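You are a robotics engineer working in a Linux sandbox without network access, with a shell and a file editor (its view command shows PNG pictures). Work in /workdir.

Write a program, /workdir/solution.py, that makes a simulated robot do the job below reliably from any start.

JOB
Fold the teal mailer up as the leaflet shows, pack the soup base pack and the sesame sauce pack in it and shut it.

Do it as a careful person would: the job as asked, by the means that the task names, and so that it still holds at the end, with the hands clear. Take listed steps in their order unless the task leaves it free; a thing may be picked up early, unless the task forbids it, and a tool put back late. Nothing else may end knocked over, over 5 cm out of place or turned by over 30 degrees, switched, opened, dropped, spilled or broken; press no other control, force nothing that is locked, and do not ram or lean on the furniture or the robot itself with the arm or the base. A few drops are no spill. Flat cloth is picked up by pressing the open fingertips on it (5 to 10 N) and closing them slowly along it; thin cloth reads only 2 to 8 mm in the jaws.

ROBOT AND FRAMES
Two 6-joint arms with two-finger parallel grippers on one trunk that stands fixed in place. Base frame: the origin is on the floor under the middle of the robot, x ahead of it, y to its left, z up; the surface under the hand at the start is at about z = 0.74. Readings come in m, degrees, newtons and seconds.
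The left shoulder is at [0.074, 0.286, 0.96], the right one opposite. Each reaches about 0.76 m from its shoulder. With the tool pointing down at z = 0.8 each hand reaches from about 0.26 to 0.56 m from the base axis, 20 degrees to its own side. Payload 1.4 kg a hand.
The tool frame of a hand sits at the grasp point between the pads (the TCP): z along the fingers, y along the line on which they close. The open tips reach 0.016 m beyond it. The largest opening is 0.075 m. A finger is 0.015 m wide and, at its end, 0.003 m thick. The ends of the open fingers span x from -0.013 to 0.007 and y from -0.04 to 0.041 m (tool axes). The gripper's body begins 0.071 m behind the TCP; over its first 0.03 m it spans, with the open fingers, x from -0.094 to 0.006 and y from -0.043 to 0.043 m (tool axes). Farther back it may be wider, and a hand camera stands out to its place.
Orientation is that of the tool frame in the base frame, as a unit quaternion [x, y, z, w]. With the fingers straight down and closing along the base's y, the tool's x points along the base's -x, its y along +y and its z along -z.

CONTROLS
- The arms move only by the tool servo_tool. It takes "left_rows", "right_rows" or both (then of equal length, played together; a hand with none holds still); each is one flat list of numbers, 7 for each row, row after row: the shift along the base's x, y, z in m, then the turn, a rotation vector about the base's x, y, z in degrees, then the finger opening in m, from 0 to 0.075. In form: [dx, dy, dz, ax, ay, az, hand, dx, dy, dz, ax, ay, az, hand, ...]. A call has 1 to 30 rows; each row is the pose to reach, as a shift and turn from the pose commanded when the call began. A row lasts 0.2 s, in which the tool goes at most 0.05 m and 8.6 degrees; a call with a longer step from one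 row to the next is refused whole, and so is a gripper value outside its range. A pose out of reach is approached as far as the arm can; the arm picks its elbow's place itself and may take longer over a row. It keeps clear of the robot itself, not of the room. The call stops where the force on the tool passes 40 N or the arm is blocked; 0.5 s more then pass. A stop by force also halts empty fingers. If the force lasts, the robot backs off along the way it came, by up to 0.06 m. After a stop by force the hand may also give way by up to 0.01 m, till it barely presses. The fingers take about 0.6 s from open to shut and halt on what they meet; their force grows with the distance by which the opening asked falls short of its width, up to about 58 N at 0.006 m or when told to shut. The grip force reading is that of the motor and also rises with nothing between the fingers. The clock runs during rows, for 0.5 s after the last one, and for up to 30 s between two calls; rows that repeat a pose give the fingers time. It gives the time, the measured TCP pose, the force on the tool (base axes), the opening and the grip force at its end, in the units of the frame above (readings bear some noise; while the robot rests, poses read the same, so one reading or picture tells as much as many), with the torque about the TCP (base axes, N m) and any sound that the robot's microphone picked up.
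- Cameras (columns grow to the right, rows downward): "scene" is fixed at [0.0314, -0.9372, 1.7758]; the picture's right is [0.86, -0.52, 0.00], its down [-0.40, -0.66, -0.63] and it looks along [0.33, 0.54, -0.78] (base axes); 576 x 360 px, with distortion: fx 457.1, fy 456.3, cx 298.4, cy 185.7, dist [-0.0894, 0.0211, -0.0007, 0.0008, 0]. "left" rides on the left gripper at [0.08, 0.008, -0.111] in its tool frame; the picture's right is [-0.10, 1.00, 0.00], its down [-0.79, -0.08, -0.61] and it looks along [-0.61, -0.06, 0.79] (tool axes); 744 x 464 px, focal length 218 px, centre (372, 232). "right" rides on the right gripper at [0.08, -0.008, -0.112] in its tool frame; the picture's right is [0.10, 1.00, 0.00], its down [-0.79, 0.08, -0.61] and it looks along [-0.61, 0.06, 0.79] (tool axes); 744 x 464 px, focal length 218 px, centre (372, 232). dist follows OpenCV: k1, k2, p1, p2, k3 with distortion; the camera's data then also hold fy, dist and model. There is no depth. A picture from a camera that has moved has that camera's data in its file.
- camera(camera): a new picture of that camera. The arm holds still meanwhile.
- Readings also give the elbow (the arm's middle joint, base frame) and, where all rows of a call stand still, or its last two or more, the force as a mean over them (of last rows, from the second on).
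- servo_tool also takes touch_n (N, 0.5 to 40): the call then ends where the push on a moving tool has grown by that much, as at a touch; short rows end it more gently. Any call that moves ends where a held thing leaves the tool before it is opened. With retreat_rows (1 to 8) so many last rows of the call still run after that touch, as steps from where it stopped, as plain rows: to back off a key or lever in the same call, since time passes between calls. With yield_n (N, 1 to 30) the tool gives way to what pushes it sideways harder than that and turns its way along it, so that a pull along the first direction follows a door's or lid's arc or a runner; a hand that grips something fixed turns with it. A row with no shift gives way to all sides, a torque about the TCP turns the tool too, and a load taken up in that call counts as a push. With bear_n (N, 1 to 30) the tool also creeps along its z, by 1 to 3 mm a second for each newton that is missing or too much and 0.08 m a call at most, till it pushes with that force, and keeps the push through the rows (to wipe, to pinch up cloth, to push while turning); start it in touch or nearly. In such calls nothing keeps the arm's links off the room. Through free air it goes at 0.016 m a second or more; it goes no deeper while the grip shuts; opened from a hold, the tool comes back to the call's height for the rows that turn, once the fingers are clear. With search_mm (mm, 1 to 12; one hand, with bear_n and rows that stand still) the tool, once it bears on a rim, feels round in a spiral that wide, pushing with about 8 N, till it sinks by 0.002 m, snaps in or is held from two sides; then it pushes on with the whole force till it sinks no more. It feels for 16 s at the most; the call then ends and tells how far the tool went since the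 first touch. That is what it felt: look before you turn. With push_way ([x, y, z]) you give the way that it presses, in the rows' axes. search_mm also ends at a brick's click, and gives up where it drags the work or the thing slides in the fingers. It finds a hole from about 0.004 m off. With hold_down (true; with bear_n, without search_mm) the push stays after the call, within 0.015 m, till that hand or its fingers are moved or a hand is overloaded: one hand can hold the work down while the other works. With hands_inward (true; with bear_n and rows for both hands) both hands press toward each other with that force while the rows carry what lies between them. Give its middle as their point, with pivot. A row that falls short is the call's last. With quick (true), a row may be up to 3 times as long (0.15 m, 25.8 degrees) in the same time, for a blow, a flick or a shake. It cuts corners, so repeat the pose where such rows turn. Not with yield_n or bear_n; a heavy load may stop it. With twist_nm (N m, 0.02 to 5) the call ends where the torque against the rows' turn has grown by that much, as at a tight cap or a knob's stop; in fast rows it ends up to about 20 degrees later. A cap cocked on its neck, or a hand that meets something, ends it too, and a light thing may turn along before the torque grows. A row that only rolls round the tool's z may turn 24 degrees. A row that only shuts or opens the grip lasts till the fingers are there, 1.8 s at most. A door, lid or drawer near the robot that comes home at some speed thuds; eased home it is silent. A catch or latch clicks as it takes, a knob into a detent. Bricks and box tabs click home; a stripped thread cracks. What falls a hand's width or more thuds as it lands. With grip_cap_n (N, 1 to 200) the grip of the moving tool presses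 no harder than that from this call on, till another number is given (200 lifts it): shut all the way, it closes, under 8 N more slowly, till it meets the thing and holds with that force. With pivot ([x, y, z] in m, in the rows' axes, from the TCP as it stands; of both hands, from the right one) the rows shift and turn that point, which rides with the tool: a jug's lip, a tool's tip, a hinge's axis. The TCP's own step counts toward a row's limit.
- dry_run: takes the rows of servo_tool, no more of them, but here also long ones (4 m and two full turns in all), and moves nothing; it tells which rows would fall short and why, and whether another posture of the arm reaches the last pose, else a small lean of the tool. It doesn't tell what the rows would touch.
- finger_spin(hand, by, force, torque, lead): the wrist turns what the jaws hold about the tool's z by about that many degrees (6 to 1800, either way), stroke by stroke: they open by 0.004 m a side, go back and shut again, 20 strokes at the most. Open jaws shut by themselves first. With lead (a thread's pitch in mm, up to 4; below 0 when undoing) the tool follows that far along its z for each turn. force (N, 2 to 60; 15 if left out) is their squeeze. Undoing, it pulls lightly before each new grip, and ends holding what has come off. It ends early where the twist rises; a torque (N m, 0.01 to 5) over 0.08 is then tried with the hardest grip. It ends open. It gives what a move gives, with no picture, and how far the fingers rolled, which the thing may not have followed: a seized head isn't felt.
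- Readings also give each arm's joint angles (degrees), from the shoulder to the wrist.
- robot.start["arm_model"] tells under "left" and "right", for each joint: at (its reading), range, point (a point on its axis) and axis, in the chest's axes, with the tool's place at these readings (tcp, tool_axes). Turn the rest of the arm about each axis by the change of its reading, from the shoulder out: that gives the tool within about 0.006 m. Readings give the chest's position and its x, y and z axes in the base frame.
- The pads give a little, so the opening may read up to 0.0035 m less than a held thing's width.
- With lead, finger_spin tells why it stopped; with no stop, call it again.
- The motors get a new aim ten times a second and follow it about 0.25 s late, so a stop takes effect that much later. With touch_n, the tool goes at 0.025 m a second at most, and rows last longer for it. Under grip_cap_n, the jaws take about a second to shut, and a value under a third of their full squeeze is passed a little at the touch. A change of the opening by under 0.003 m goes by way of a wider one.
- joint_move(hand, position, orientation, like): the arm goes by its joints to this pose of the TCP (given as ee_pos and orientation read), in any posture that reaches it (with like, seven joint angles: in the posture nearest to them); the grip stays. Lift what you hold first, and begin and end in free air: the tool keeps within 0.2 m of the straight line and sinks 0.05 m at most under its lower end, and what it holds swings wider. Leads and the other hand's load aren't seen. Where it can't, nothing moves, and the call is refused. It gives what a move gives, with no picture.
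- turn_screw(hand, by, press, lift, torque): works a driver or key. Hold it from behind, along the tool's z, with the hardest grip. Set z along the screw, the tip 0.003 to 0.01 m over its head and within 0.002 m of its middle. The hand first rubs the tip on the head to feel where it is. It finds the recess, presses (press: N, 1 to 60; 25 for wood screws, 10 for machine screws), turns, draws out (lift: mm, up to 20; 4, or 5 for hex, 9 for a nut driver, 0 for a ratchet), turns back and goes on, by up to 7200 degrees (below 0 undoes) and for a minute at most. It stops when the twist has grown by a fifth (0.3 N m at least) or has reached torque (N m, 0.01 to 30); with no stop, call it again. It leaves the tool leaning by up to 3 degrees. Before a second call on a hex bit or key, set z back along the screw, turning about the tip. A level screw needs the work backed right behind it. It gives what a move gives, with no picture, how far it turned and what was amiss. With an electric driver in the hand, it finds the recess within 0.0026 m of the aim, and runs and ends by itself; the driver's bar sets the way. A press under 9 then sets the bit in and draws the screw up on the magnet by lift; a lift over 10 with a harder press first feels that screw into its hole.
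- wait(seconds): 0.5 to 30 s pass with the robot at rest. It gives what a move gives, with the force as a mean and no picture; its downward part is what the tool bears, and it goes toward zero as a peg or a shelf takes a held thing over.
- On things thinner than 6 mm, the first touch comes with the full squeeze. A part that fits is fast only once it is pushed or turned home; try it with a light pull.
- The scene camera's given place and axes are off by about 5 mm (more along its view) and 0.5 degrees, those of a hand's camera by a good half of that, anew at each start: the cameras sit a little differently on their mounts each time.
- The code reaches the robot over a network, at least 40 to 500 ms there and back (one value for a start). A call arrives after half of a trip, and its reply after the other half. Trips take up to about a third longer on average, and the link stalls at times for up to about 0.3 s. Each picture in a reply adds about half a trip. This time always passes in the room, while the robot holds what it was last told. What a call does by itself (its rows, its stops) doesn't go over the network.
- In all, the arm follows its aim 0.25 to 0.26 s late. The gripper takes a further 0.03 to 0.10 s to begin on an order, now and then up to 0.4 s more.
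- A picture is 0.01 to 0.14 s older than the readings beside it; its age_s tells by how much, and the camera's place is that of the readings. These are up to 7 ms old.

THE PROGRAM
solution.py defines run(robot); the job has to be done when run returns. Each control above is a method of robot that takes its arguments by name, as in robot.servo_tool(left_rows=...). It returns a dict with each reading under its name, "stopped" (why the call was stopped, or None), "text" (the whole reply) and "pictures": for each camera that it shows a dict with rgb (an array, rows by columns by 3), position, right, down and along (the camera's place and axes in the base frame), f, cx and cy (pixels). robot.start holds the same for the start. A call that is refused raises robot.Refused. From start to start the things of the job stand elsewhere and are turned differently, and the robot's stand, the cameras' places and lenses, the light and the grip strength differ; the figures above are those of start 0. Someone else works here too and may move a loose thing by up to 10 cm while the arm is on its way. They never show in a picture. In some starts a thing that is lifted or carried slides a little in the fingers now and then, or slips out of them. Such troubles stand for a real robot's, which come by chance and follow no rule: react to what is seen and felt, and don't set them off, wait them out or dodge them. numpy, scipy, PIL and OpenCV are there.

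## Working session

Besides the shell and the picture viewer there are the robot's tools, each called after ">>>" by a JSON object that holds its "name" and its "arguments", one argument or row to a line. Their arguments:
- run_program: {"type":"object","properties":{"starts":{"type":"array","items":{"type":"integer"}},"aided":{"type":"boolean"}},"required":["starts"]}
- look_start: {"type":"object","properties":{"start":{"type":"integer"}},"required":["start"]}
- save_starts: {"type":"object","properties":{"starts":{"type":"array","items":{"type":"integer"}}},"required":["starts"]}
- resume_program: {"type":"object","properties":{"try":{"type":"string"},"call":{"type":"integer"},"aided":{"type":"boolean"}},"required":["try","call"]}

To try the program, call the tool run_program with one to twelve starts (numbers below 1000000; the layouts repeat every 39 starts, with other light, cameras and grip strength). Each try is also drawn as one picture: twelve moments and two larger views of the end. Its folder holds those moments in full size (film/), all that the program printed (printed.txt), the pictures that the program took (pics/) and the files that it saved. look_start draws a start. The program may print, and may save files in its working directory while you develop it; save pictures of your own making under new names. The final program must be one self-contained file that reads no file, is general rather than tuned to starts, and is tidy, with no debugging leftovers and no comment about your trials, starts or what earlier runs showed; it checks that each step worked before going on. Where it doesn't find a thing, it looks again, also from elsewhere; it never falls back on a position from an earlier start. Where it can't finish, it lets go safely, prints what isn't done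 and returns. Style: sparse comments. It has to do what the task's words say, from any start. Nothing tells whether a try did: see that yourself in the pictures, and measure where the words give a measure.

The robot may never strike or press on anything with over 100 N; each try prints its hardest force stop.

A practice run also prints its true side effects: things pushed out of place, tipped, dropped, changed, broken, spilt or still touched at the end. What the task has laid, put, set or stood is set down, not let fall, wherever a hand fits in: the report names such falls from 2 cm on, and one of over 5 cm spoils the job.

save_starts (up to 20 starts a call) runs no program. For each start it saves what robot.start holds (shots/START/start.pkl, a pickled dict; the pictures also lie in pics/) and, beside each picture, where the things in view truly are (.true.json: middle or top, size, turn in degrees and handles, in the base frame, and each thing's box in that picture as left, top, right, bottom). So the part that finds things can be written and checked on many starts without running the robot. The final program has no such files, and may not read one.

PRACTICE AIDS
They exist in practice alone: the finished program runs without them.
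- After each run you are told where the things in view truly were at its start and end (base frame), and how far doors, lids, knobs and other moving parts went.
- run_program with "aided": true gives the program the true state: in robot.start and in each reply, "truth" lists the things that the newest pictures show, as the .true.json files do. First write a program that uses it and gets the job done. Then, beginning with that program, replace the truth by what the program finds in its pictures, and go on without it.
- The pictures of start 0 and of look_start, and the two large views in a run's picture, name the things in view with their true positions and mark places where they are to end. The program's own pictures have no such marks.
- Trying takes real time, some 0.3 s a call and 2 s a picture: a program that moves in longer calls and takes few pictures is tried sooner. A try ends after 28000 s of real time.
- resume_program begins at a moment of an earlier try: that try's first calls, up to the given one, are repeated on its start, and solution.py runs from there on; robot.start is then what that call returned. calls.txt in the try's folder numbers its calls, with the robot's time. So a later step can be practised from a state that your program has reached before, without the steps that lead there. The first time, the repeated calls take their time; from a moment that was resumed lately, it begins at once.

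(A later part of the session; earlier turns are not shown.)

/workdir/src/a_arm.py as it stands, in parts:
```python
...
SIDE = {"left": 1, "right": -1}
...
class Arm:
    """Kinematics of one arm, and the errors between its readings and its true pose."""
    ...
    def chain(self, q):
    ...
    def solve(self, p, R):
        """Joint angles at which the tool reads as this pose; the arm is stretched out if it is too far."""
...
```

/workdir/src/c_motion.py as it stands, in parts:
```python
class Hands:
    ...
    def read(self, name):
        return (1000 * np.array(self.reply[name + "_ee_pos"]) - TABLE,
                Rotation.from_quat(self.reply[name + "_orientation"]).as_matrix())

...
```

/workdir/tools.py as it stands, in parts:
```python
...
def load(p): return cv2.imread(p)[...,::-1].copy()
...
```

>>> {"name": "run_program", "arguments": {
  "starts": [38],
  "aided": true
}}

```text
start 38: the program ran to its end; ended at 49 s after 481 calls; force stops 0; side effects: none; picture: runs/031_start38/film.png
truly, at the start (base frame, m): teal mailer middle [0.376, -0.141, 0.741], turned -92.0 degrees; soup base pack middle [0.367, 0.159, 0.748], turned 19.0 degrees; teal mailer inside top [0.38, -0.141, 0.743], turned -92.0 degrees; sesame sauce pack middle [0.517, 0.159, 0.748], turned 48.0 degrees; teal mailer right front ear middle [0.292, -0.245, 0.741], turned to -0.0 degrees (shut 90.0, open 0.0); teal mailer right outer wall middle [0.371, -0.259, 0.741], turned to -0.0 degrees (shut 90.0, open 0.0); teal mailer front wall middle [0.295, -0.137, 0.741], turned to 0.0 degrees (shut 90.0, open 0.0); teal mailer right wall top middle [0.37, -0.291, 0.741], turned to -0.0 degrees (shut 90.0, open 0.0); teal mailer right inner wall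 middle [0.368, -0.323, 0.741], turned to -0.0 degrees (shut 90.0, open 0.0); teal mailer right back ear middle [0.451, -0.251, 0.741], turned to 0.0 degrees (shut 90.0, open 0.0); teal mailer back wall middle [0.457, -0.144, 0.741], turned to -0.0 degrees (shut 90.0, open 0.0); teal mailer left front ear middle [0.301, -0.03, 0.741], turned to -0.0 degrees (shut 90.0, open 0.0); teal mailer left outer wall middle [0.381, -0.023, 0.741], turned to -0.0 degrees (shut 90.0, open 0.0); teal mailer right lid wing middle [0.532, -0.246, 0.741], turned to 0.0 degrees (shut 90.0, open 0.0); teal mailer left back ear middle [0.46, -0.036, 0.741], turned to 0.0 degrees (shut 90.0, open 0.0); teal mailer lid middle [0.536, -0.147, 0.741], turned to -0.0 degrees (shut 90.0, open 0.0)
truly, at the end (base frame, m): teal mailer middle [0.376, -0.141, 0.741], turned -92.0 degrees; soup base pack middle [0.367, 0.159, 0.748], turned 19.0 degrees; teal mailer inside top [0.38, -0.141, 0.743], turned -92.0 degrees; sesame sauce pack middle [0.517, 0.159, 0.748], turned 48.0 degrees; teal mailer right inner wall middle [0.368, -0.323, 0.741], turned to -0.0 degrees (shut 90.0, open 0.0); teal mailer right wall top middle [0.37, -0.291, 0.741], turned to -0.0 degrees (shut 90.0, open 0.0); teal mailer right outer wall middle [0.371, -0.259, 0.741], turned to -0.0 degrees (shut 90.0, open 0.0); teal mailer right front ear middle [0.292, -0.245, 0.741], turned to -0.0 degrees (shut 90.0, open 0.0); teal mailer right back ear middle [0.451, -0.251, 0.741], turned to 0.0 degrees (shut 90.0, open 0.0); teal mailer left inner wall middle [0.383, 0.042, 0.741], turned to -0.0 degrees (shut 90.0, open 0.0); teal mailer front wall middle [0.295, -0.137, 0.741], turned to 0.0 degrees (shut 90.0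, open 0.0); teal mailer left wall top middle [0.382, 0.01, 0.741], turned to -0.0 degrees (shut 90.0, open 0.0); teal mailer right lid wing middle [0.532, -0.246, 0.741], turned to 0.0 degrees (shut 90.0, open 0.0); teal mailer back wall middle [0.457, -0.144, 0.741], turned to -0.0 degrees (shut 90.0, open 0.0); teal mailer left outer wall middle [0.381, -0.023, 0.741], turned to -0.0 degrees (shut 90.0, open 0.0); teal mailer left front ear middle [0.301, -0.03, 0.741], turned to -0.0 degrees (shut 90.0, open 0.0)
truly, parts that move: teal mailer right front ear turns from 90 (shut) to 0 (open) degrees: -0 at the start, -0 to -0 on the way, -0 at the end; teal mailer right outer wall turns from 90 (shut) to 0 (open) degrees: -0 at the start, -0 to -0 on the way, -0 at the end; teal mailer front wall turns from 90 (shut) to 0 (open) degrees: 0 at the start, 0 to 0 on the way, 0 at the end; teal mailer right wall top turns from 90 (shut) to 0 (open) degrees: -0 at the start, -0 to -0 on the way, -0 at the end; teal mailer right inner wall turns from 90 (shut) to 0 (open) degrees: -0 at the start, -0 to -0 on the way, -0 at the end; teal mailer right back ear turns from 90 (shut) to 0 (open) degrees: 0 at the start, 0 to 0 on the way, 0 at the end; teal mailer back wall turns from 90 (shut) to 0 (open) degrees: -0 at the start, -0 to -0 on the way, -0 at the end; teal mailer left front ear turns from 90 (shut) to 0 (open) degrees: -0 at the start, -0 to -0 on the way, -0 at the end
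```

```bash
cd /workdir; ./ll | head -5; python3 - <<'EOF'
import pickle,re,collections
out,sent=pickle.load(open('runs/031_start38/dry.pkl','rb'))
C=collections.Counter()
for p,o,t in out:
    m=re.findall(r'the arm would meet [^;)]*',t); C[(len(p),m[0] if m else t[:40])]+=1
print(C); print([t for p,o,t in out if 'meet' in t][0][:700])
EOF
```

```text
Counter({(2, 'every row is in reach'): 229, (2, 'the arm would meet the other arm'): 83, (1, "the arm would meet the robot's body"): 76, (1, 'every row is in reach'): 71, (2, "the arm would meet the robot's body"): 18, (1, 'the arm would meet the other arm'): 3})
right hand would fall short: row 1, 2, 3, 4, 5, 6, 7, 8, 9, 10, 11, 12, 13, 14, 15, 16, 17, 18, 19, 20, 21, 22, 23, 24, 25, 26, 27, 28, 29, 30 (row 1: the arm would meet the robot's body; short by 0.056 m and 14.0 degrees; no clear posture reaches the last pose from here; it does with the tool turned by [-12.0, 22.0, 17.0] degrees about the base axes)cat: runs/031_start38/log.txt: No such file or directory
```

```bash
cd /workdir; cat > m1.py <<'EOF'
import pickle,re
exec(open('src/a_arm.py').read())
from scipy.spatial.distance import cdist
np.set_printoptions(suppress=True,precision=0,linewidth=200)
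out,sent=pickle.load(open('runs/031_start38/dry.pkl','rb'))
A={h:Arm(h) for h in SIDE}
def parts(h,p,R,o):
    q=A[h].solve(p,R); _,_,P,_,Fr=A[h].chain(q); seg=lambda a,b:np.linspace(a,b,12)
    F=[]
    for u in np.arange(0,76,8.0):
        w=np.interp(u,(0,13,26,39,50,57,64),(11,21.5,34,48,62,77,100)); t=np.interp(u,(0,26,45,66),(3,6.5,15,22))
        F+=[(x,s*(o/2+y),16-u) for x in np.linspace(7,7-w,2+int(w/15)) for y in (0,t) for s in (1,-1)]
    T=lambda X:p+np.array(X,float)@R.T
    return dict(fing=T(F),rail=T([(x,y,z) for x in np.linspace(6,-94,6) for y in np.linspace(-45,45,5) for z in (-60,-85)]),
      motor=T(seg((-44,0,-100),(-44,0,-166))),cam=T([(88,8*SIDE[h],-122)]),brk=T(seg((0,0,-120),(70,0,-120))),wrist=seg(P[3],P[4]),fore=seg(P[2]+Fr[2]@(-60,0,40),P[3]),upper=seg(P[1],P[2]))
ev=[];body=[]
for paths,o,t in out:
    for m in re.finditer(r'(left|right) hand would fall short: row (\d+)[^(]*\(row \d+: ([^;]*);',t):
        h,k,why=m[1],int(m[2])-1,m[3]
        if k==0: continue
        X=parts(h,*paths[h][k],o*1000); g='left' if h=='right' else 'right'
        if 'other' in why:
            Y=parts(g,*sent[g],0)
            ev.append(sorted((round(cdist(X[a],Y[c]).min()),a,c) for a in X for c in Y)[:2])
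        elif 'body' in why:
            body.append({a:X[a][X[a][:,0].argmin()] for a in ('fing','rail','cam','motor','wrist')})
for e in sorted(ev,key=lambda e:e[0][1:]): print(*e)
for e in body[:40]:
    print(*[f'{a}{v}' for a,v in sorted(e.items(),key=lambda t:t[1][0])[:3]])
EOF
python3 m1.py | sed 's/  */ /g; s/\.//g' | cut -c1-110 | awk 'NR%2==0' | head -70
```

```text
(246, 'cam', 'rail') (261, 'brk', 'rail')
(173, 'cam', 'rail') (189, 'brk', 'rail')
(199, 'cam', 'rail') (207, 'brk', 'rail')
(180, 'fing', 'rail') (186, 'cam', 'rail')
(118, 'fing', 'rail') (126, 'rail', 'rail')
(222, 'fing', 'rail') (226, 'rail', 'rail')
(247, 'fing', 'rail') (251, 'rail', 'rail')
(184, 'fing', 'rail') (185, 'rail', 'rail')
(237, 'fing', 'rail') (249, 'rail', 'rail')
(194, 'fing', 'rail') (201, 'fing', 'fing')
(190, 'fing', 'rail') (200, 'rail', 'rail')
(181, 'fing', 'rail') (191, 'rail', 'rail')
(192, 'fing', 'rail') (198, 'rail', 'rail')
(206, 'fing', 'rail') (215, 'rail', 'rail')
(127, 'fing', 'rail') (142, 'rail', 'rail')
(158, 'fing', 'rail') (160, 'rail', 'rail')
(192, 'fing', 'rail') (198, 'rail', 'rail')
(129, 'fing', 'rail') (133, 'rail', 'rail')
(244, 'fing', 'rail') (244, 'rail', 'rail')
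(279, 'fing', 'rail') (283, 'rail', 'rail')
(222, 'fing', 'rail') (236, 'fing', 'fing')
(213, 'rail', 'rail') (225, 'fing', 'rail')
(187, 'rail', 'rail') (195, 'fing', 'rail')
(176, 'rail', 'rail') (184, 'fing', 'rail')
(206, 'rail', 'rail') (222, 'rail', 'fing')
(262, 'rail', 'rail') (263, 'fing', 'rail')
(242, 'rail', 'rail') (260, 'rail', 'fing')
(118, 'rail', 'rail') (132, 'fing', 'rail')
(158, 'rail', 'rail') (174, 'fing', 'rail')
(272, 'rail', 'rail') (278, 'brk', 'rail')
(308, 'rail', 'rail') (329, 'rail', 'fing')
(117, 'rail', 'rail') (129, 'fing', 'rail')
(234, 'rail', 'rail') (245, 'fing', 'rail')
(231, 'rail', 'rail') (234, 'fing', 'rail')
(215, 'rail', 'rail') (220, 'fing', 'rail')
(291, 'rail', 'rail') (306, 'fing', 'rail')
(156, 'rail', 'rail') (157, 'fing', 'rail')
(166, 'rail', 'rail') (188, 'rail', 'fing')
(97, 'rail', 'rail') (102, 'fing', 'rail')
(257, 'rail', 'rail') (272, 'fing', 'rail')
(235, 'rail', 'rail') (252, 'fing', 'rail')
(120, 'rail', 'rail') (138, 'rail', 'fing')
fing[170 124 45] cam[174 229 108] rail[177 130 75]
wrist[ 162 -148 240] cam[ 174 -185 70] rail[181 -82 82]
fing[164 -74 -34] cam[172 51 76] rail[178 -59 39]
fing[138 169 89] rail[150 173 90] cam[176 286 83]
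wrist[160 8 220] motor[166 -7 148] rail[190 50 63]
cam[ 167 -131 48] rail[254 -73 52] wrist[ 260 -162 191]
cam[ 176 -151 93] fing[210 -62 28] rail[218 -70 57]
fing[ 118 -143 129] rail[ 130 -144 141] motor[187 -98 167]
wrist[140 65 269] motor[148 42 199] rail[155 78 100]
fing[ 149 -120 55] rail[ 160 -104 80] cam[173 -1 74]
cam[172 -97 104] wrist[ 251 -123 274] rail[ 256 -146 107]
wrist[106 -62 303] motor[107 -66 229] rail[117 -99 130]
cam[176 184 116] rail[255 116 115] fing[261 99 89]
cam[ 175 -279 63] rail[ 245 -206 37] fing[ 249 -198 7]
cam[174 25 95] wrist[199 -1 271] rail[200 -75 112]
fing[ 140 -121 66] rail[ 148 -122 96] cam[ 174 -213 140]
fing[137 33 56] rail[149 35 60] cam[188 129 114]
fing[145 33 50] rail[155 27 54] wrist[217 60 232]
rail[ 152 -113 102] fing[ 156 -117 71] wrist[170 -29 254]
wrist[156 150 206] motor[177 117 143] rail[178 129 39]
```

```bash
cd /workdir; python3 - <<'EOF'
s=open('m1.py').read()
s=s[:s.index('ev=[]')]+'''
import collections
ev=collections.defaultdict(list); free=collections.defaultdict(list)
for paths,o,t in out:
    if len(paths)<2 or 'body' in t: continue
    ks=[int(m[2])-1 for m in re.finditer(r'(left|right) hand would fall short: row (\\d+)[^(]*\\(row \\d+: ([^;]*);',t)]
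    k=min(ks) if ks else 29
    if k==0: continue
    X,Y=[parts(h,*paths[h][k],o*1000) for h in SIDE]
    d=min((round(cdist(X[a],Y[c]).min()),*sorted((a,c))) for a in X for c in Y)
    (ev if ks else free)[d[1:]].append(d[0])
for k in sorted(set(ev)|set(free)): print(k,'hit',sorted(ev[k])[::-1][:22],'free',sorted(free[k])[:8])
'''
open('m1.py','w').write(s)
EOF
python3 m1.py
```

```text
('brk', 'fing') hit [33, 31, 22, 2] free [1, 1, 1, 2, 2, 2, 2, 3]
('brk', 'motor') hit [] free [2, 2]
('brk', 'rail') hit [] free [2, 2, 3, 3, 4, 4, 4, 4]
('cam', 'fing') hit [20, 6] free [7, 22, 102]
('cam', 'fore') hit [] free [19]
('cam', 'rail') hit [20] free [4, 5, 6, 13, 32, 60]
('fing', 'fing') hit [32, 22, 15, 12, 8, 7, 4, 4, 4, 3, 3, 3, 3, 2, 2, 2, 2, 2, 2] free [0, 1, 1, 1, 1, 1, 1, 1]
('fing', 'fore') hit [] free [56]
('fing', 'motor') hit [3] free [1, 2, 2, 2, 2, 3, 3, 3]
('fing', 'rail') hit [60, 54, 47, 46, 46, 45, 40, 39, 36, 36, 35, 34, 32, 29, 29, 23, 20, 19, 17, 13, 12, 12] free [1, 1, 1, 1, 1, 2, 2, 2]
('fing', 'wrist') hit [50, 47] free [4, 4, 7, 22, 23]
('fore', 'fore') hit [] free [2]
('fore', 'rail') hit [58, 36] free [8, 9, 12, 22, 24, 34, 38]
('motor', 'rail') hit [] free [2, 5]
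('rail', 'rail') hit [16, 7, 6, 3, 3] free [1, 1, 1, 2, 2, 3, 5, 7]
('rail', 'wrist') hit [32] free [2, 3, 3, 5, 6, 6, 8, 8]
```

```bash
cd /workdir; ls; cat src/a_arm.py src/b_mailer.py src/c_motion.py
```

```text
cal.pkl
dev.py
devcal.pkl
e4.py
e5.py
e6.py
e7.py
fake.py
fits.pkl
flat.py
half.npy
kin.py
ll
m1.py
mk.py
mkcal.py
old
pics
prim.py
rd.py
runs
shots
show.py
solution.py
src
start0
tools.py
top.py
v
"""Folds a roll-end mailer with two arms, packs two packs in it and shuts it.

Lengths are in mm and angles in degrees. The world frame is the base frame lowered to the table top.
The box frame sits under the middle of the box's floor: x to its right side, y toward its lid, z up.
"""
from collections import namedtuple

import cv2
import numpy as np
from scipy.spatial.transform import Rotation

TABLE = np.array([0.0, 0.0, 740.0])
SIDE = {"left": 1, "right": -1}
DOWN = np.diag([-1.0, 1.0, -1.0])
WIDE = 75.0
TIP = np.array([1.5, 0.0, 16.0])
NO_FORCE = np.zeros(3)

# A pose of the tool, its opening, and the force that the fingertips are to put on what they touch.
Pose = namedtuple("Pose", "p R opening force", defaults=(0.0, NO_FORCE))


class Failed(Exception):
    """A step could not be done."""


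def vec(*values):
    return np.array(values, float)


def unit(v):
    v = np.asarray(v, float)
    return v / (np.linalg.norm(v, axis=-1, keepdims=True) + 1e-12)


def sin(deg):
    return np.sin(np.radians(deg))


def cos(deg):
    return np.cos(np.radians(deg))


def heading(v):
    return float(np.degrees(np.arctan2(v[1], v[0])))


def wrap(deg, period=360.0):
    return (deg + period / 2) % period - period / 2


def rot(axis, deg):
    i, j = {"x": (1, 2), "y": (2, 0), "z": (0, 1)}[axis]
    R = np.eye(3)
    R[i, i] = R[j, j] = cos(deg)
    R[j, i] = sin(deg)
    R[i, j] = -R[j, i]
    return R


def turn(rotvec):
    return cv2.Rodrigues(np.radians(np.asarray(rotvec, float)))[0]


def rotvec(R):
    return Rotation.from_matrix(R).as_rotvec(degrees=True)


def blend(a, b, t):
    return Pose(a.p + t * (b.p - a.p), turn(t * rotvec(b.R @ a.R.T)) @ a.R,
                a.opening + t * (b.opening - a.opening), a.force + t * (b.force - a.force))


class Arm:
    """Kinematics of one arm, and the errors between its readings and its true pose."""

    LIMITS = vec((-148, 173), (-88, 118), (22, 175), (-88, 88), (2, 178), (-118, 118))
    UPPER, FORE, BEND, DROP = 264.0, np.hypot(245, 60), heading((245, 60)), 74.0
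    HAND = vec(44, 0, 166.3)
    STIFFNESS = vec(80, 80, 80, 10, 10, 10)
    MASSES = ((1, 1.47, (0, 0, 130)), (2, 0.98, (-54, 0, 122)), (3, 0.47, (6, 0, -57)),
              (4, 0.4, (0, 0, 0)), (5, 0.6, (-10, 0, -70)))
    SAG = vec(0.04, 0.04, 0.16, 0.35, 0.85, 0.85)
    # Spread of the errors: joint zeros, sag, the arm's seat (shift, tilt), the camera's seat (shift, turn).
    SPREAD = np.r_[2, 2, 2, 4, 2, 3, 0.04, 0.08, 0.2, 0.2, 6, 6, 5, 0.5, 0.7, 2, 2, 2, 0.2, 0.2, 0.2]

    def __init__(self, name):
        self.name, self.side = name, SIDE[name]
        self.seat = vec(60, 300 * self.side, 220)
        self.errors = np.zeros(len(self.SPREAD))
        self.mount = vec(80, 7.85 * self.side, -111.6), np.eye(3)

    def chain(self, q):
        s = self.side
        links = ((2, -s, 0, self.seat), (1, 1, 0, (20, 0, 0)), (1, 1, 0, (0, 0, self.UPPER)),
                 (1, 1, 180, (-60, 0, 245)), (0, s, 90, (0, 0, -self.DROP)), (2, s, 0, (0, 0, 0)))
        p, R, points, axes, frames = np.zeros(3), np.eye(3), [], [], []
        for angle, (axis, sign, zero, offset) in zip(q, links):
            p = p + R @ offset
            R = R @ rot("xyz"[axis], sign * (angle - zero))
            points.append(p)
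            axes.append(sign * R[:, axis])
            frames.append(R)
        R = R @ DOWN
        return p + R @ self.HAND, R, np.array(points), np.array(axes), frames

    def solve(self, p, R):
        """Joint angles at which the tool reads as this pose; the arm is stretched out if it is too far."""
        wrist = p - R @ self.HAND - self.seat
        swing = heading(wrist)
        M = rot("z", -swing) @ R @ DOWN
        pitch, roll = heading((M[2, 2], M[0, 2])), heading((M[1, 1], M[1, 0]))
        lean = -np.degrees(np.arcsin(np.clip(M[1, 2], -1, 1)))
        r = np.hypot(*wrist[:2]) - 20 + self.DROP * sin(pitch)
        z = wrist[2] + self.DROP * cos(pitch)
        c = np.clip((r * r + z * z - self.UPPER ** 2 - self.FORE ** 2) / (2 * self.UPPER * self.FORE), -1, 1)
        fold = np.degrees(np.arccos(c))
        shoulder = heading((z, r)) - heading((self.UPPER + self.FORE * c, self.FORE * sin(fold)))
        elbow = fold + self.BEND
        return vec(-self.side * swing, shoulder, elbow, 180 + pitch - shoulder - elbow,
                   90 + self.side * lean, self.side * roll)

    def slack(self, q):
        return min((q - self.LIMITS[:, 0]).min(), (self.LIMITS[:, 1] - q).min())

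    def torques(self, q, force):
        p, R, points, axes, _ = self.chain(q)
        return np.cross(axes, p + R @ TIP - points) @ force / 1000

    def weight(self, q):
        _, _, points, axes, frames = self.chain(q)
        torques = np.zeros(6)
        for k, mass, centre in self.MASSES:
            arm = (points[k] + frames[k] @ centre - points)[:k + 1]
            torques[:k + 1] -= 0.00981 * mass * (axes[:k + 1, 0] * arm[:, 1] - axes[:k + 1, 1] * arm[:, 0])
        return torques

    def tool(self, q, force=NO_FORCE, errors=None):
        """True pose of the tool at these joint readings."""
        e = self.errors if errors is None else errors
        load = self.weight(q) - (self.torques(q, force) if force.any() else 0)
        p, R = self.chain(q + e[:6] + (self.SAG + np.r_[0, e[6:10], 0]) * load)[:2]
        tilt = turn((e[13], e[14], 0))
        return self.seat + e[10:13] + tilt @ (p - self.seat), tilt @ R

    def camera(self, q, force=NO_FORCE, errors=None):
        e = self.errors if errors is None else errors
        p, R = self.tool(q, force, e)
        return p + R @ (self.mount[0] + e[15:18]), R @ turn(e[18:21]) @ self.mount[1]

    def joints(self, pose):
        """Joint readings at which the tool truly has this pose."""
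        p, R = pose.p, pose.R
        for _ in range(3):
            q = self.solve(p, R)
            (read_p, read_R), (true_p, true_R) = self.chain(q)[:2], self.tool(q, pose.force)
            p, R = pose.p + read_p - true_p, pose.R @ true_R.T @ read_R
        return self.solve(p, R)

    def aim(self, pose):
        """Joint command that brings the soft arm to this pose while it pushes with the pose's force."""
        q = self.joints(pose)
        return q + np.degrees(self.torques(q, pose.force) / self.STIFFNESS)


CARD = 3.0
WALL_Y, LID_Y, TUCK_Y, FRONT_EDGE = 51.5, 110.5, 210.0, -109.7
EAR_X, WING_X, WING_EDGE = 85.0, 77.0, 126.2
OUTER_X, TOP_X, INNER_X, FLAP_EDGE = 88.5, 147.4, 154.2, 209.7
Panel = namedtuple("Panel", "parent hinge outward outline")


def make_panels():
    """The panels of the flat blank, parents first. A name ends in + on the right side and in - on the left."""
    def both(half):
        return half + [(-x, y) for x, y in half[::-1] if x]

    middle = {
        "floor": (None, (0, 0), (0, 1), both([(OUTER_X, -WALL_Y), (OUTER_X, WALL_Y)])),
        "front": ("floor", (0, -WALL_Y), (0, -1), both([(0, -99), (5.5, -100.2), (9.1, -104.7), (10.4, FRONT_EDGE),
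                                                        (EAR_X, FRONT_EDGE), (EAR_X, -WALL_Y)])),
        "back": ("floor", (0, WALL_Y), (0, 1), both([(EAR_X, WALL_Y), (EAR_X, LID_Y)])),
        "lid": ("back", (0, LID_Y), (0, 1), both([(WING_X, LID_Y), (WING_X, TUCK_Y)])),
        "tuck": ("lid", (0, TUCK_Y), (0, 1), both([(72.4, TUCK_Y), (72.4, 240.7), (68.1, 252), (59.9, 259.2),
                                                   (51, 261.5)])),
    }
    ear = [(EAR_X, 54.5), (126.6, 54.8), (131.6, 57), (131.6, 92), (106.7, 106.4), (EAR_X, 107.8)]
    right = {
        "front ear": ("front", (EAR_X, 0), [(x, -y) for x, y in ear[::-1]]),
        "back ear": ("back", (EAR_X, 0), ear),
        "wing": ("lid", (WING_X, 0), [(WING_X, 112), (88.9, 114.6), (99.3, 120.6), (110.8, 131.7),
                                      (WING_EDGE, 153.1), (WING_EDGE, 185.2), (WING_X, 202.5)]),
        "outer": ("floor", (OUTER_X, 0), [(OUTER_X, -51.7), (TOP_X, -53), (TOP_X, 53), (OUTER_X, 51.7)]),
        "top": ("outer", (TOP_X, 0), [(TOP_X, -49), (INNER_X, -48.7), (INNER_X, 48.7), (TOP_X, 49)]),
        "inner": ("top", (INNER_X, 0), [(INNER_X, -48.7), (FLAP_EDGE, -46), (FLAP_EDGE, 46), (INNER_X, 48.7)]),
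    }
    panels = {name: Panel(parent, vec(*hinge, CARD / 2), vec(*outward, 0), vec(*outline))
              for name, (parent, hinge, outward, outline) in middle.items()}
    for s, mark in ((1, "+"), (-1, "-")):
        for name, (parent, hinge, outline) in right.items():
            panels[name + mark] = Panel(parent + mark * (parent in right), vec(s * hinge[0], 0, CARD / 2),
                                        vec(s, 0, 0), vec(*outline[::s]) * (s, 1))
    return panels


PANELS = make_panels()


def folded(angles):
    """For each panel, the rotation and shift that take it from the flat blank to its place in the box frame."""
    frames = {None: (np.eye(3), np.zeros(3))}
    for name, panel in PANELS.items():
        R, t = frames[panel.parent]
        x, y, _ = panel.outward * angles.get(name, 0.0)
        fold = rot("x", y) if y else rot("y", -x)
        frames[name] = R @ fold, t + R @ (panel.hinge - fold @ panel.hinge)
    return frames


def spot(name, point, angles):
    """Where a point of the flat blank lies once its panel is folded."""
    R, t = folded(angles)[name]
    return R @ point + t


class Hands:
    """Moves both hands through true world poses."""

    def __init__(self, robot):
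        self.robot, self.reply, self.sounds = robot, robot.start, []
        self.arms = {name: Arm(name) for name in SIDE}
        self.sent, self.goal, self.trim = {}, {}, {}
        for name in SIDE:
            self.forget(name, min(WIDE, self.opening(name)))

    def read(self, name):
        return (1000 * np.array(self.reply[name + "_ee_pos"]) - TABLE,
                Rotation.from_quat(self.reply[name + "_orientation"]).as_matrix())

    def angles(self, name):
        return np.delete(np.array(self.reply[name + "_joint angles"], float), 2)

    def opening(self, name):
        return 1000 * self.reply[name + "_opening"]

    def pose(self, name):
        force = self.goal[name].force
        return Pose(*self.arms[name].tool(self.angles(name), force), self.opening(name), force)

    def forget(self, name, opening):
        """Takes the pose that the hand has as the commanded one."""
        self.sent[name] = self.read(name)
        self.goal[name] = Pose(*self.arms[name].tool(self.angles(name)), opening)
        self.trim[name] = np.zeros(3)

    def plan(self, paths, step, spin):
        """Splits the hands' paths, waypoint by waypoint, into an equal number of short steps."""
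        plans = {name: [self.goal[name]] for name in paths}
        for k in range(max(map(len, paths.values()))):
            legs = {name: (plans[name][-1], path[min(k, len(path) - 1)]) for name, path in paths.items()}
            count = int(np.ceil(max(max(np.linalg.norm(b.p - a.p) / step, np.linalg.norm(rotvec(b.R @ a.R.T)) / spin,
                                        np.linalg.norm(b.force - a.force) / 2, 1) for a, b in legs.values())))
            for name, (a, b) in legs.items():
                plans[name] += [blend(a, b, (i + 1) / count) for i in range(count)]
        return {name: plan[1:] for name, plan in plans.items()}

    def move(self, left=None, right=None, step=30.0, spin=7.0, rest=0, **options):
        """Plays a pose or a list of poses for each hand. Returns False if the robot stopped early."""
        paths = {name: [path] if isinstance(path, Pose) else path
                 for name, path in (("left", left), ("right", right)) if path is not None}
        rows = {}
        for name, plan in self.plan(paths, step, spin).items():
            arm, rows[name] = self.arms[name], []
            for pose in plan + plan[-1:] * rest:
                q = arm.aim(pose._replace(p=pose.p + self.trim[name]))
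                if arm.slack(q) < 0:
                    raise Failed(f"the {name} hand cannot reach {np.round(pose.p)} {np.round(q)}")
                rows[name].append((*arm.chain(q)[:2], pose))
        while any(rows.values()):
            batch = {name: todo[:30] for name, todo in rows.items()}
            rows = {name: todo[30:] for name, todo in rows.items()}
            if not self.send(batch, options):
                return False
        return True

    def send(self, batch, options):
        flat = {}
        for name, rows in batch.items():
            p0, R0 = self.sent[name]
            flat[name + "_rows"] = [float(x) for p, R, pose in rows for x in
                                    (*(p - p0) / 1000, *rotvec(R @ R0.T), np.clip(pose.opening, 0, WIDE) / 1000)]
        self.reply = self.robot.servo_tool(**flat, **options)
        stopped = bool(self.reply["stopped"]) or "out of reach" in self.reply["text"]
        for name, rows in batch.items():
            self.sent[name], self.goal[name] = rows[-1][:2], rows[-1][2]
            if stopped:
                self.forget(name, self.goal[name].opening)
        return not stopped

    def miss(self, name):
        pose, goal = self.pose(name), self.goal[name]
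        return pose.p + pose.R @ TIP - goal.p - goal.R @ TIP

    def settle(self, *names, within=1.0, tries=3):
        """Works off what the joints' friction leaves of a move through free air."""
        for _ in range(tries):
            off = [name for name in names if np.linalg.norm(self.miss(name)) > within]
            if not off:
                break
            for name in off:
                self.trim[name] = np.clip(self.trim[name] - 0.9 * self.miss(name), -6, 6)
            self.move(**{name: self.goal[name] for name in off})
```

```bash
cd /workdir; cat dev.py prim.py e6.py mk.py ll
```

```text
import base64, pickle, traceback, zlib
np.set_printoptions(suppress=True, precision=1, linewidth=200)
LOG, CALLS = [], []
def say(*a, **k): print(*a, **k, file=open('log.txt', 'a'))
def brief(r):
    out = []
    for t in r.get('truth') or []:
        n = ''.join(w[0] for w in t['name'].split()[2:])
        if 'now' in t and abs(t['now']) > 0.6: out.append(f"{n}={t['now']:.0f}")
        if t['name'] == 'teal mailer': out.append(f" box={[int(round(1000*x)) for x in t['centre']]},{t['yaw']:.0f},{t['tilt']}".replace(', ', ','))
    return ' '.join(sorted(out))
class Spy:
    def __init__(s, robot): s.r = robot; s.start = robot.start; s.Refused = robot.Refused; s.last = robot.start; s.n = STATE.get('n', 0)
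    def __getattr__(s, name):
        def call(**kw):
            r = getattr(s.r, name)(**kw); s.n += 1
            if name == 'camera': LOG.append(['', kw['camera'], r, s.last, s.n])
            elif name != 'dry_run':
                s.last = r
                extra = [l for l in r['text'].split('\n') if not l.startswith(('time', 'left_', 'right_', 'chest', 'stops so far', 'left joints', 'right joints'))]
                if extra: say('  !!', s.n, extra)
            return r
        return call
class Dev(Hands):
    def send(s, batch, options):
        if type(s.robot.r).__name__ == 'Fake': audit(s, batch)
        ok = Hands.send(s, batch, options)
        CALLS.append((s.robot.n, dict(s.sent), {k: tuple(v) for k, v in s.goal.items()}, {k: v for k, v in s.reply.items() if k not in ('text', 'pictures')}, (*s.C[:2], heading(s.B[:, 0])), dict(s.trim)))
        if not ok and not options: raise Failed('stopped')
        return ok
    def tell(s, tag, *names):
        out = []
        for h in names:
            P = s.pose(h); out.append(f"{h[0]}: tip {s.local(P.p + P.R @ TIP)} miss {s.B.T @ s.miss(h)} F {s.B.T @ np.array(s.reply[h + '_wrist_force'])} o {P.opening:.0f}")
        say(s.robot.n, tag, *out, '|', brief(s.reply))
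    def snap(s, c, tag=''):
        r = s.robot.camera(camera=c); s.reply = {**s.reply, 'truth': r.get('truth')}; LOG[-1][0] = tag; say('##', len(LOG) - 1, 'call', s.robot.n, tag, brief(r))
    def place(s, box): s.C = vec(*box[:2], 0); s.B = rot('z', box[2])
    def retruth(s):
        if not s.reply.get('truth') or type(s.robot.r).__name__ == 'Fake': return
        T = {t['name']: t for t in s.reply['truth']}; m = T['teal mailer']; A = [(0, 0)]; Bb = [m['centre'][:2]]
        for n, xy in (('back wall', (0, 51.5)), ('front wall', (0, -51.5)), ('left outer wall', (-88.5, 0)), ('right outer wall', (88.5, 0))):
            if 'teal mailer ' + n in T: A.append(xy); Bb.append(T['teal mailer ' + n]['pivot'][:2])
        a = np.array(A) @ [1, 1j]; c = np.array(Bb) @ [1000, 1000j]
        z = ((c - c.mean()) * np.conj(a - a.mean())).sum() + 3300 * np.exp(1j * np.radians(m['yaw'])); z /= abs(z); o = c.mean() - z * a.mean()
        s.place((o.real, o.imag, np.degrees(np.angle(z)))); say('box', s.C, round(np.degrees(np.angle(z)), 1))
    def local(s, p): return s.B.T @ (p - s.C)
    def at(s, tip, R, o=0.0, f=0, force=NO_FORCE):
        R = s.B @ R
        return Pose(s.C + s.B @ vec(*tip) - R @ (TIP + vec(0, f * (o / 2 + 1.5), 0)), R, o, s.B @ vec(*force))
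def facing(along, camera):
    z = unit(along); y = unit(np.cross(z, camera)); return np.array([np.cross(y, z), y, z]).T
def run(robot):
    robot = Spy(robot)
    try:
        if 'left_ee_pos' not in robot.start: robot.start = robot.wait(seconds=0.5)
        b = Dev(robot)
        for h in SIDE: b.arms[h].errors, b.arms[h].mount = STATE[h]; b.forget(h, min(WIDE, b.opening(h)))
        b.place(STATE['box'])
        if 'sent' in STATE: b.sent = STATE['sent']; b.trim = STATE['trim']; b.goal = {k: Pose(*v) for k, v in STATE['goal'].items()}
        main(b)
    except Exception: say('EXC', *[l.strip()[:170] for l in traceback.format_exc().split('\n')[4:] if l.strip(' ~^')][-7:] if type(robot.r).__name__ == 'Fake' or 'stopped' not in traceback.format_exc() else ['stopped'], sep='\n')
    finally: pickle.dump(LOG, open('log.pkl', 'wb')); pickle.dump(CALLS, open('calls.pkl', 'wb'))
def cloud(P, side):
    F = []
    for u in np.arange(0, 76, 5.0):
        w = np.interp(u, (0, 13, 26, 39, 50, 57, 64), (11, 21.5, 34, 48, 62, 77, 100)); t = np.interp(u, (0, 26, 45, 66), (3, 6.5, 15, 22))
        F += [(x, s * (P.opening / 2 + y), 16 - u) for x in np.linspace(7, 7 - w, 2 + int(w / 15)) for y in (0, t) for s in (1, -1)]
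    Bd = [(x, y, z) for x in np.linspace(6, -94, 6) for y in np.linspace(-45, 45, 5) for z in (-60, -85)]
    Bd += [(-44 + 32 * cos(a), 32 * sin(a), z) for a in range(0, 360, 45) for z in range(-100, -201, -20)]
    Cm = [(88 + x, 8 * side + y, -122 + z) for x in (-22, 22) for y in (-22, 22) for z in (-22, 22)] + [(x, 0, -120) for x in (0, 20, 40, 60)]
    return [P.p + np.array(X, float) @ P.R.T for X in (F, Bd, Cm)]
def audit(s, batch):
    from scipy.spatial.distance import cdist
    A = s.__dict__.setdefault('A', {})
    def low(k, v): A[k] = min(A.get(k, 999), v)
    for i in range(len(next(iter(batch.values())))):
        C = {}
        for h in SIDE:
            P = batch[h][i][2] if h in batch else s.goal[h]; C[h] = cloud(P, SIDE[h])
            if h in batch:
                q = s.arms[h].solve(*batch[h][i][:2]); low(h[0] + 'off', -np.linalg.norm(batch[h][i][0] - s.arms[h].chain(s.arms[h].joints(P))[0])); low(h[0] + 'slack', s.arms[h].slack(q)); low(h[0] + 'body', C[h][1][:, 2].min()); low(h[0] + 'cam', C[h][2][:, 2].min())
                X = np.concatenate(C[h]); low(h[0] + 'x', X[X[:, 2] < 135, 0].min(initial=999))
        low('gap', cdist(np.concatenate(C['left']), np.concatenate(C['right'])).min())
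def mark(s, tag):
    if 'A' in s.__dict__: say('~', tag, *[f'{k}={v:.0f}' for k, v in sorted(s.__dict__.pop('A', {}).items())])
Dev.mark = mark
def panel_gap(X, angles, names):
    F = folded(angles); out = {}
    for n in names:
        R, t = F[n]; Q = (X - t) @ R; poly = PANELS[n].outline.astype(np.float32)
        a = poly; e = np.roll(a, -1, 0) - a; d = Q[:, None, :2] - a
        u = np.clip((d * e).sum(2) / (e * e).sum(1), 0, 1); edge = np.linalg.norm(d - u[..., None] * e, axis=2).min(1)
        edge[(e[:, 0] * d[..., 1] - e[:, 1] * d[..., 0] > 0).all(1)] = 0
        out[n] = np.hypot(edge, Q[:, 2] - 1.5).min() - 1.5
    return out
HAND = {1: 'right', -1: 'left'}
def capped(b, h, P):
    arm = b.arms[h]; off = np.linalg.norm(arm.chain(arm.aim(P))[0] - arm.chain(arm.joints(P))[0])
    return P._replace(force=P.force * min(1, 88 / off))
def pin(b, h, xy, R, f=(0, 0, -8), o=0):
    P = capped(b, h, b.at((*xy, 5), R, o, force=f)); say('~ pin force', b.B.T @ P.force)
    b.move(**{h: [b.at((*xy, 30), R, o)]}); b.move(**{h: [b.at((*xy, 8), R, o), P]}, step=12)
def unpin(b, h, up=30):
    g = b.goal[h]._replace(force=NO_FORCE); b.move(**{h: [g, g._replace(p=g.p + vec(0, 0, up))]})
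def pry(b, h, edge, out, length, upto, R, o=60, push=9):
    out = vec(*out, 0); edge = vec(*edge, 0); Z = vec(0, 0, 1)
    A = lambda d, z, fi=0, fz=0: b.at(edge + out * (d + 1.5) + Z * z, R, o, np.sign(R[:, 1] @ out), -fi * out + fz * Z)
    b.move(**{h: [A(10, 40)]}); b.move(**{h: [A(5, 7)]}, step=15); b.settle(h)
    b.move(**{h: [A(4, 1, 0, -1.5), A(0, 1, 2, -2), A(0, 1, push, -3)]}, step=3, rest=1); b.tell('push', h)
    arc = lambda a: A(length * (cos(a) - 1), 1 + length * sin(a), push * cos(a) + 2 * sin(a), -push * sin(a) + min(a / 10, 2) * cos(a))
    b.move(**{h: [arc(a) for a in range(5, upto + 1, 5)]}, step=6); b.tell('arc', h)
    g = arc(upto)._replace(force=NO_FORCE)
    b.move(**{h: [g, A(12, length * sin(upto))]}, step=15); b.tell('off', h)
def slack(b, h, path): return min(b.arms[h].slack(b.arms[h].aim(P)) for P in path)
def choose(b, h, build, options, need=4):
    for o in options:
        if slack(b, h, build(o)) > need: say('~ chose', o); return o
    raise Failed('no option')
def sideways(s, tilt, ahead):
    return facing((-s * sin(tilt) * cos(ahead), sin(tilt) * sin(ahead), -cos(tilt)), (-s * sin(ahead), -cos(ahead), 0))
def drag(b, h, x, y, yaw):
    for _ in range(4):
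        b.snap(h); b.retruth()
        d, a = vec(x, y, 0) - b.C, wrap(yaw - heading(b.B[:, 0]))
        if np.linalg.norm(d) < 8 and abs(a) < 3: break
        d, a = d * 1.25, np.clip(a * 1.25, -100, 100)
        P = lambda t, z, f=NO_FORCE: Pose(b.C + d * t + vec(0, 0, z + 16), rot('z', 25 + a * (t - .5)) @ DOWN, 75, f)
        F = vec(0, 0, -8)
        b.move(**{h: [P(0, 60)]}); b.move(**{h: [P(0, 8), P(0, 4, F)]}, step=15)
        b.move(**{h: [P(1, 4, F + 3 * unit(d))]}, step=10, spin=5); b.move(**{h: [P(1, 4), P(1, 60)]})
    if type(b.robot.r).__name__ == 'Fake': b.place((x, y, yaw))
def shove(b,h,p,n,L):
    g=45j; p=complex(*p); n=complex(*n); w=((p-g).conjugate()*-n).imag/135**2; sp=abs(-n+1j*w*(p-g))
    def pt(l,d):
        e=np.exp(1j*w*l/sp); return g-n*(e-1)/(1j*w)+e*(p+n*d-g)
    R=b.B.T@DOWN
    A=lambda z,hh,f=NO_FORCE: b.at((z.real,z.imag,hh),R,force=f)
    b.move(**{h:[A(pt(0,16),60)]}); b.move(**{h:[A(pt(0,16),6),A(pt(0,16),0,(0,0,-2))]},step=15)
    path=[]
    for l in np.linspace(0,L,6):
        v=pt(l+1,5)-pt(l,5); v*=1.5/abs(v); path.append(A(pt(l,5),0,(v.real,v.imag,-2)))
    b.move(**{h:path},step=8); b.tell('shoved',h); b.move(**{h:[A(pt(L,9),1),A(pt(L,9),60)]})
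    say('expected turn',np.degrees(w*L/sp))
def edgewise(s, tilt, pitch=0, yaw=0):
    return rot('x', pitch) @ rot('z', yaw) @ rot('y', s * tilt) @ facing((0, 0, -1), (s, 0, 0))
def main(b):
    at=b.at; h='left'; X=-50
    def W(a,w,r,off=0):
        return vec(X,WALL_Y,1.5)+rot('x',-a)@(vec(0,-103,0)+rot('x',-w)@vec(0,-r,-off))
    RH=edgewise(1,15,0,0)
    def A(p,pitch=4,o=60,force=NO_FORCE,tilt=None):
        R=edgewise(-1,np.interp(p[2],(10,140),(0,25)) if tilt is None else tilt,pitch); f=-np.sign(R[1,1]); return at(p+1.5*f*R[:,1],R,o,f,force)
    b.move(left=A(vec(X,-120,50)),right=at((X+10,98,80),RH))
    pin(b,'right',(X+10,98),RH,(0,-3,-18)); b.snap('left'); b.tell('pin','right'); b.mark('pin')
    E=FRONT_EDGE; P=7
    b.move(left=A(vec(X,E-5,7)),step=15); b.settle(h)
    b.move(left=[A(vec(X,E-4,1),force=(0,0,-1.5)),A(vec(X,E,1),force=(0,2,-2)),A(vec(X,E,1),force=(0,P,-2.5))],step=3,rest=1); b.tell('push',h)
    arc=lambda a,P=P,F=1.3: A(W(a,0,58.2,0.5),force=rot('x',-a)@vec(0,P,min(a/8,F)))
    for l in ((4,8),(12,16),(22,30),(38,46,54,62)):
        b.move(left=[arc(a) for a in l],step=12); b.tell(f'arc {l[-1]}',h)
    b.snap('left','62'); b.mark('pry')
    b.move(left=[arc(54),arc(46,6,.8),arc(38,4,.3),arc(36,0,0),A(W(36,0,80))],step=20); b.snap('left','off')
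    b.move(left=[A(vec(X,-115,60),28,tilt=20),A(vec(X,-76,60),28,tilt=20)],step=15); b.tell('under',h)
    b.move(left=[A(W(a,0,30,2),28,force=rot('x',-a)@vec(0,0,1),tilt=20) for a in (34,42,50,58)],step=12); b.tell('raised',h)
    b.move(left=A(W(58,0,30,0),30,0,tilt=20),rest=4); b.tell('pinched',h); b.snap('left','pinched'); b.mark('pinch')
    G=lambda a,ab,F: A(W(a,ab-a,30,0),90-ab,0,force=rot('x',-a)@vec(0,0,-F),tilt=20)
    for g in ((48,65,0.5),(35,75,1),(18,85,2),(0,95,3)):
        b.move(left=G(*g),step=10); b.tell(f'down {g}',h)
    b.snap('left','down'); b.snap('scene'); b.mark('down')
    unpin(b,'right',70); b.snap('right'); b.retruth()
import sys,pickle,base64,glob
exp,s=sys.argv[1],int(sys.argv[2])
st=pickle.load(open('devcal.pkl','rb'))[s]
if len(sys.argv)>3:
    n=int(sys.argv[4]); C=[c for c in pickle.load(open(glob.glob(f'runs/{int(sys.argv[3]):03d}_*')[0]+'/calls.pkl','rb')) if c[0]<=n][-1]
    st.update(n=n,sent=C[1],goal=C[2],box=C[4],trim=C[5])
src=''.join(open(f).read() for f in ('src/a_arm.py','src/b_mailer.py','src/c_motion.py','dev.py','prim.py',exp))
open('solution.py','w').write(src+f"\nSTATE = pickle.loads(base64.b64decode({base64.b64encode(pickle.dumps(st))!r}))\n")
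import fake; fake.check(s,C[3] if len(sys.argv)>3 else None)
#!/bin/sh
cd /workdir; cat $(ls -d runs/* | tail -1)/log.txt | sed 's/  */ /g; s/\[ /[/g'; [ $# -gt 0 ] && python3 show.py - "$@"; true
```

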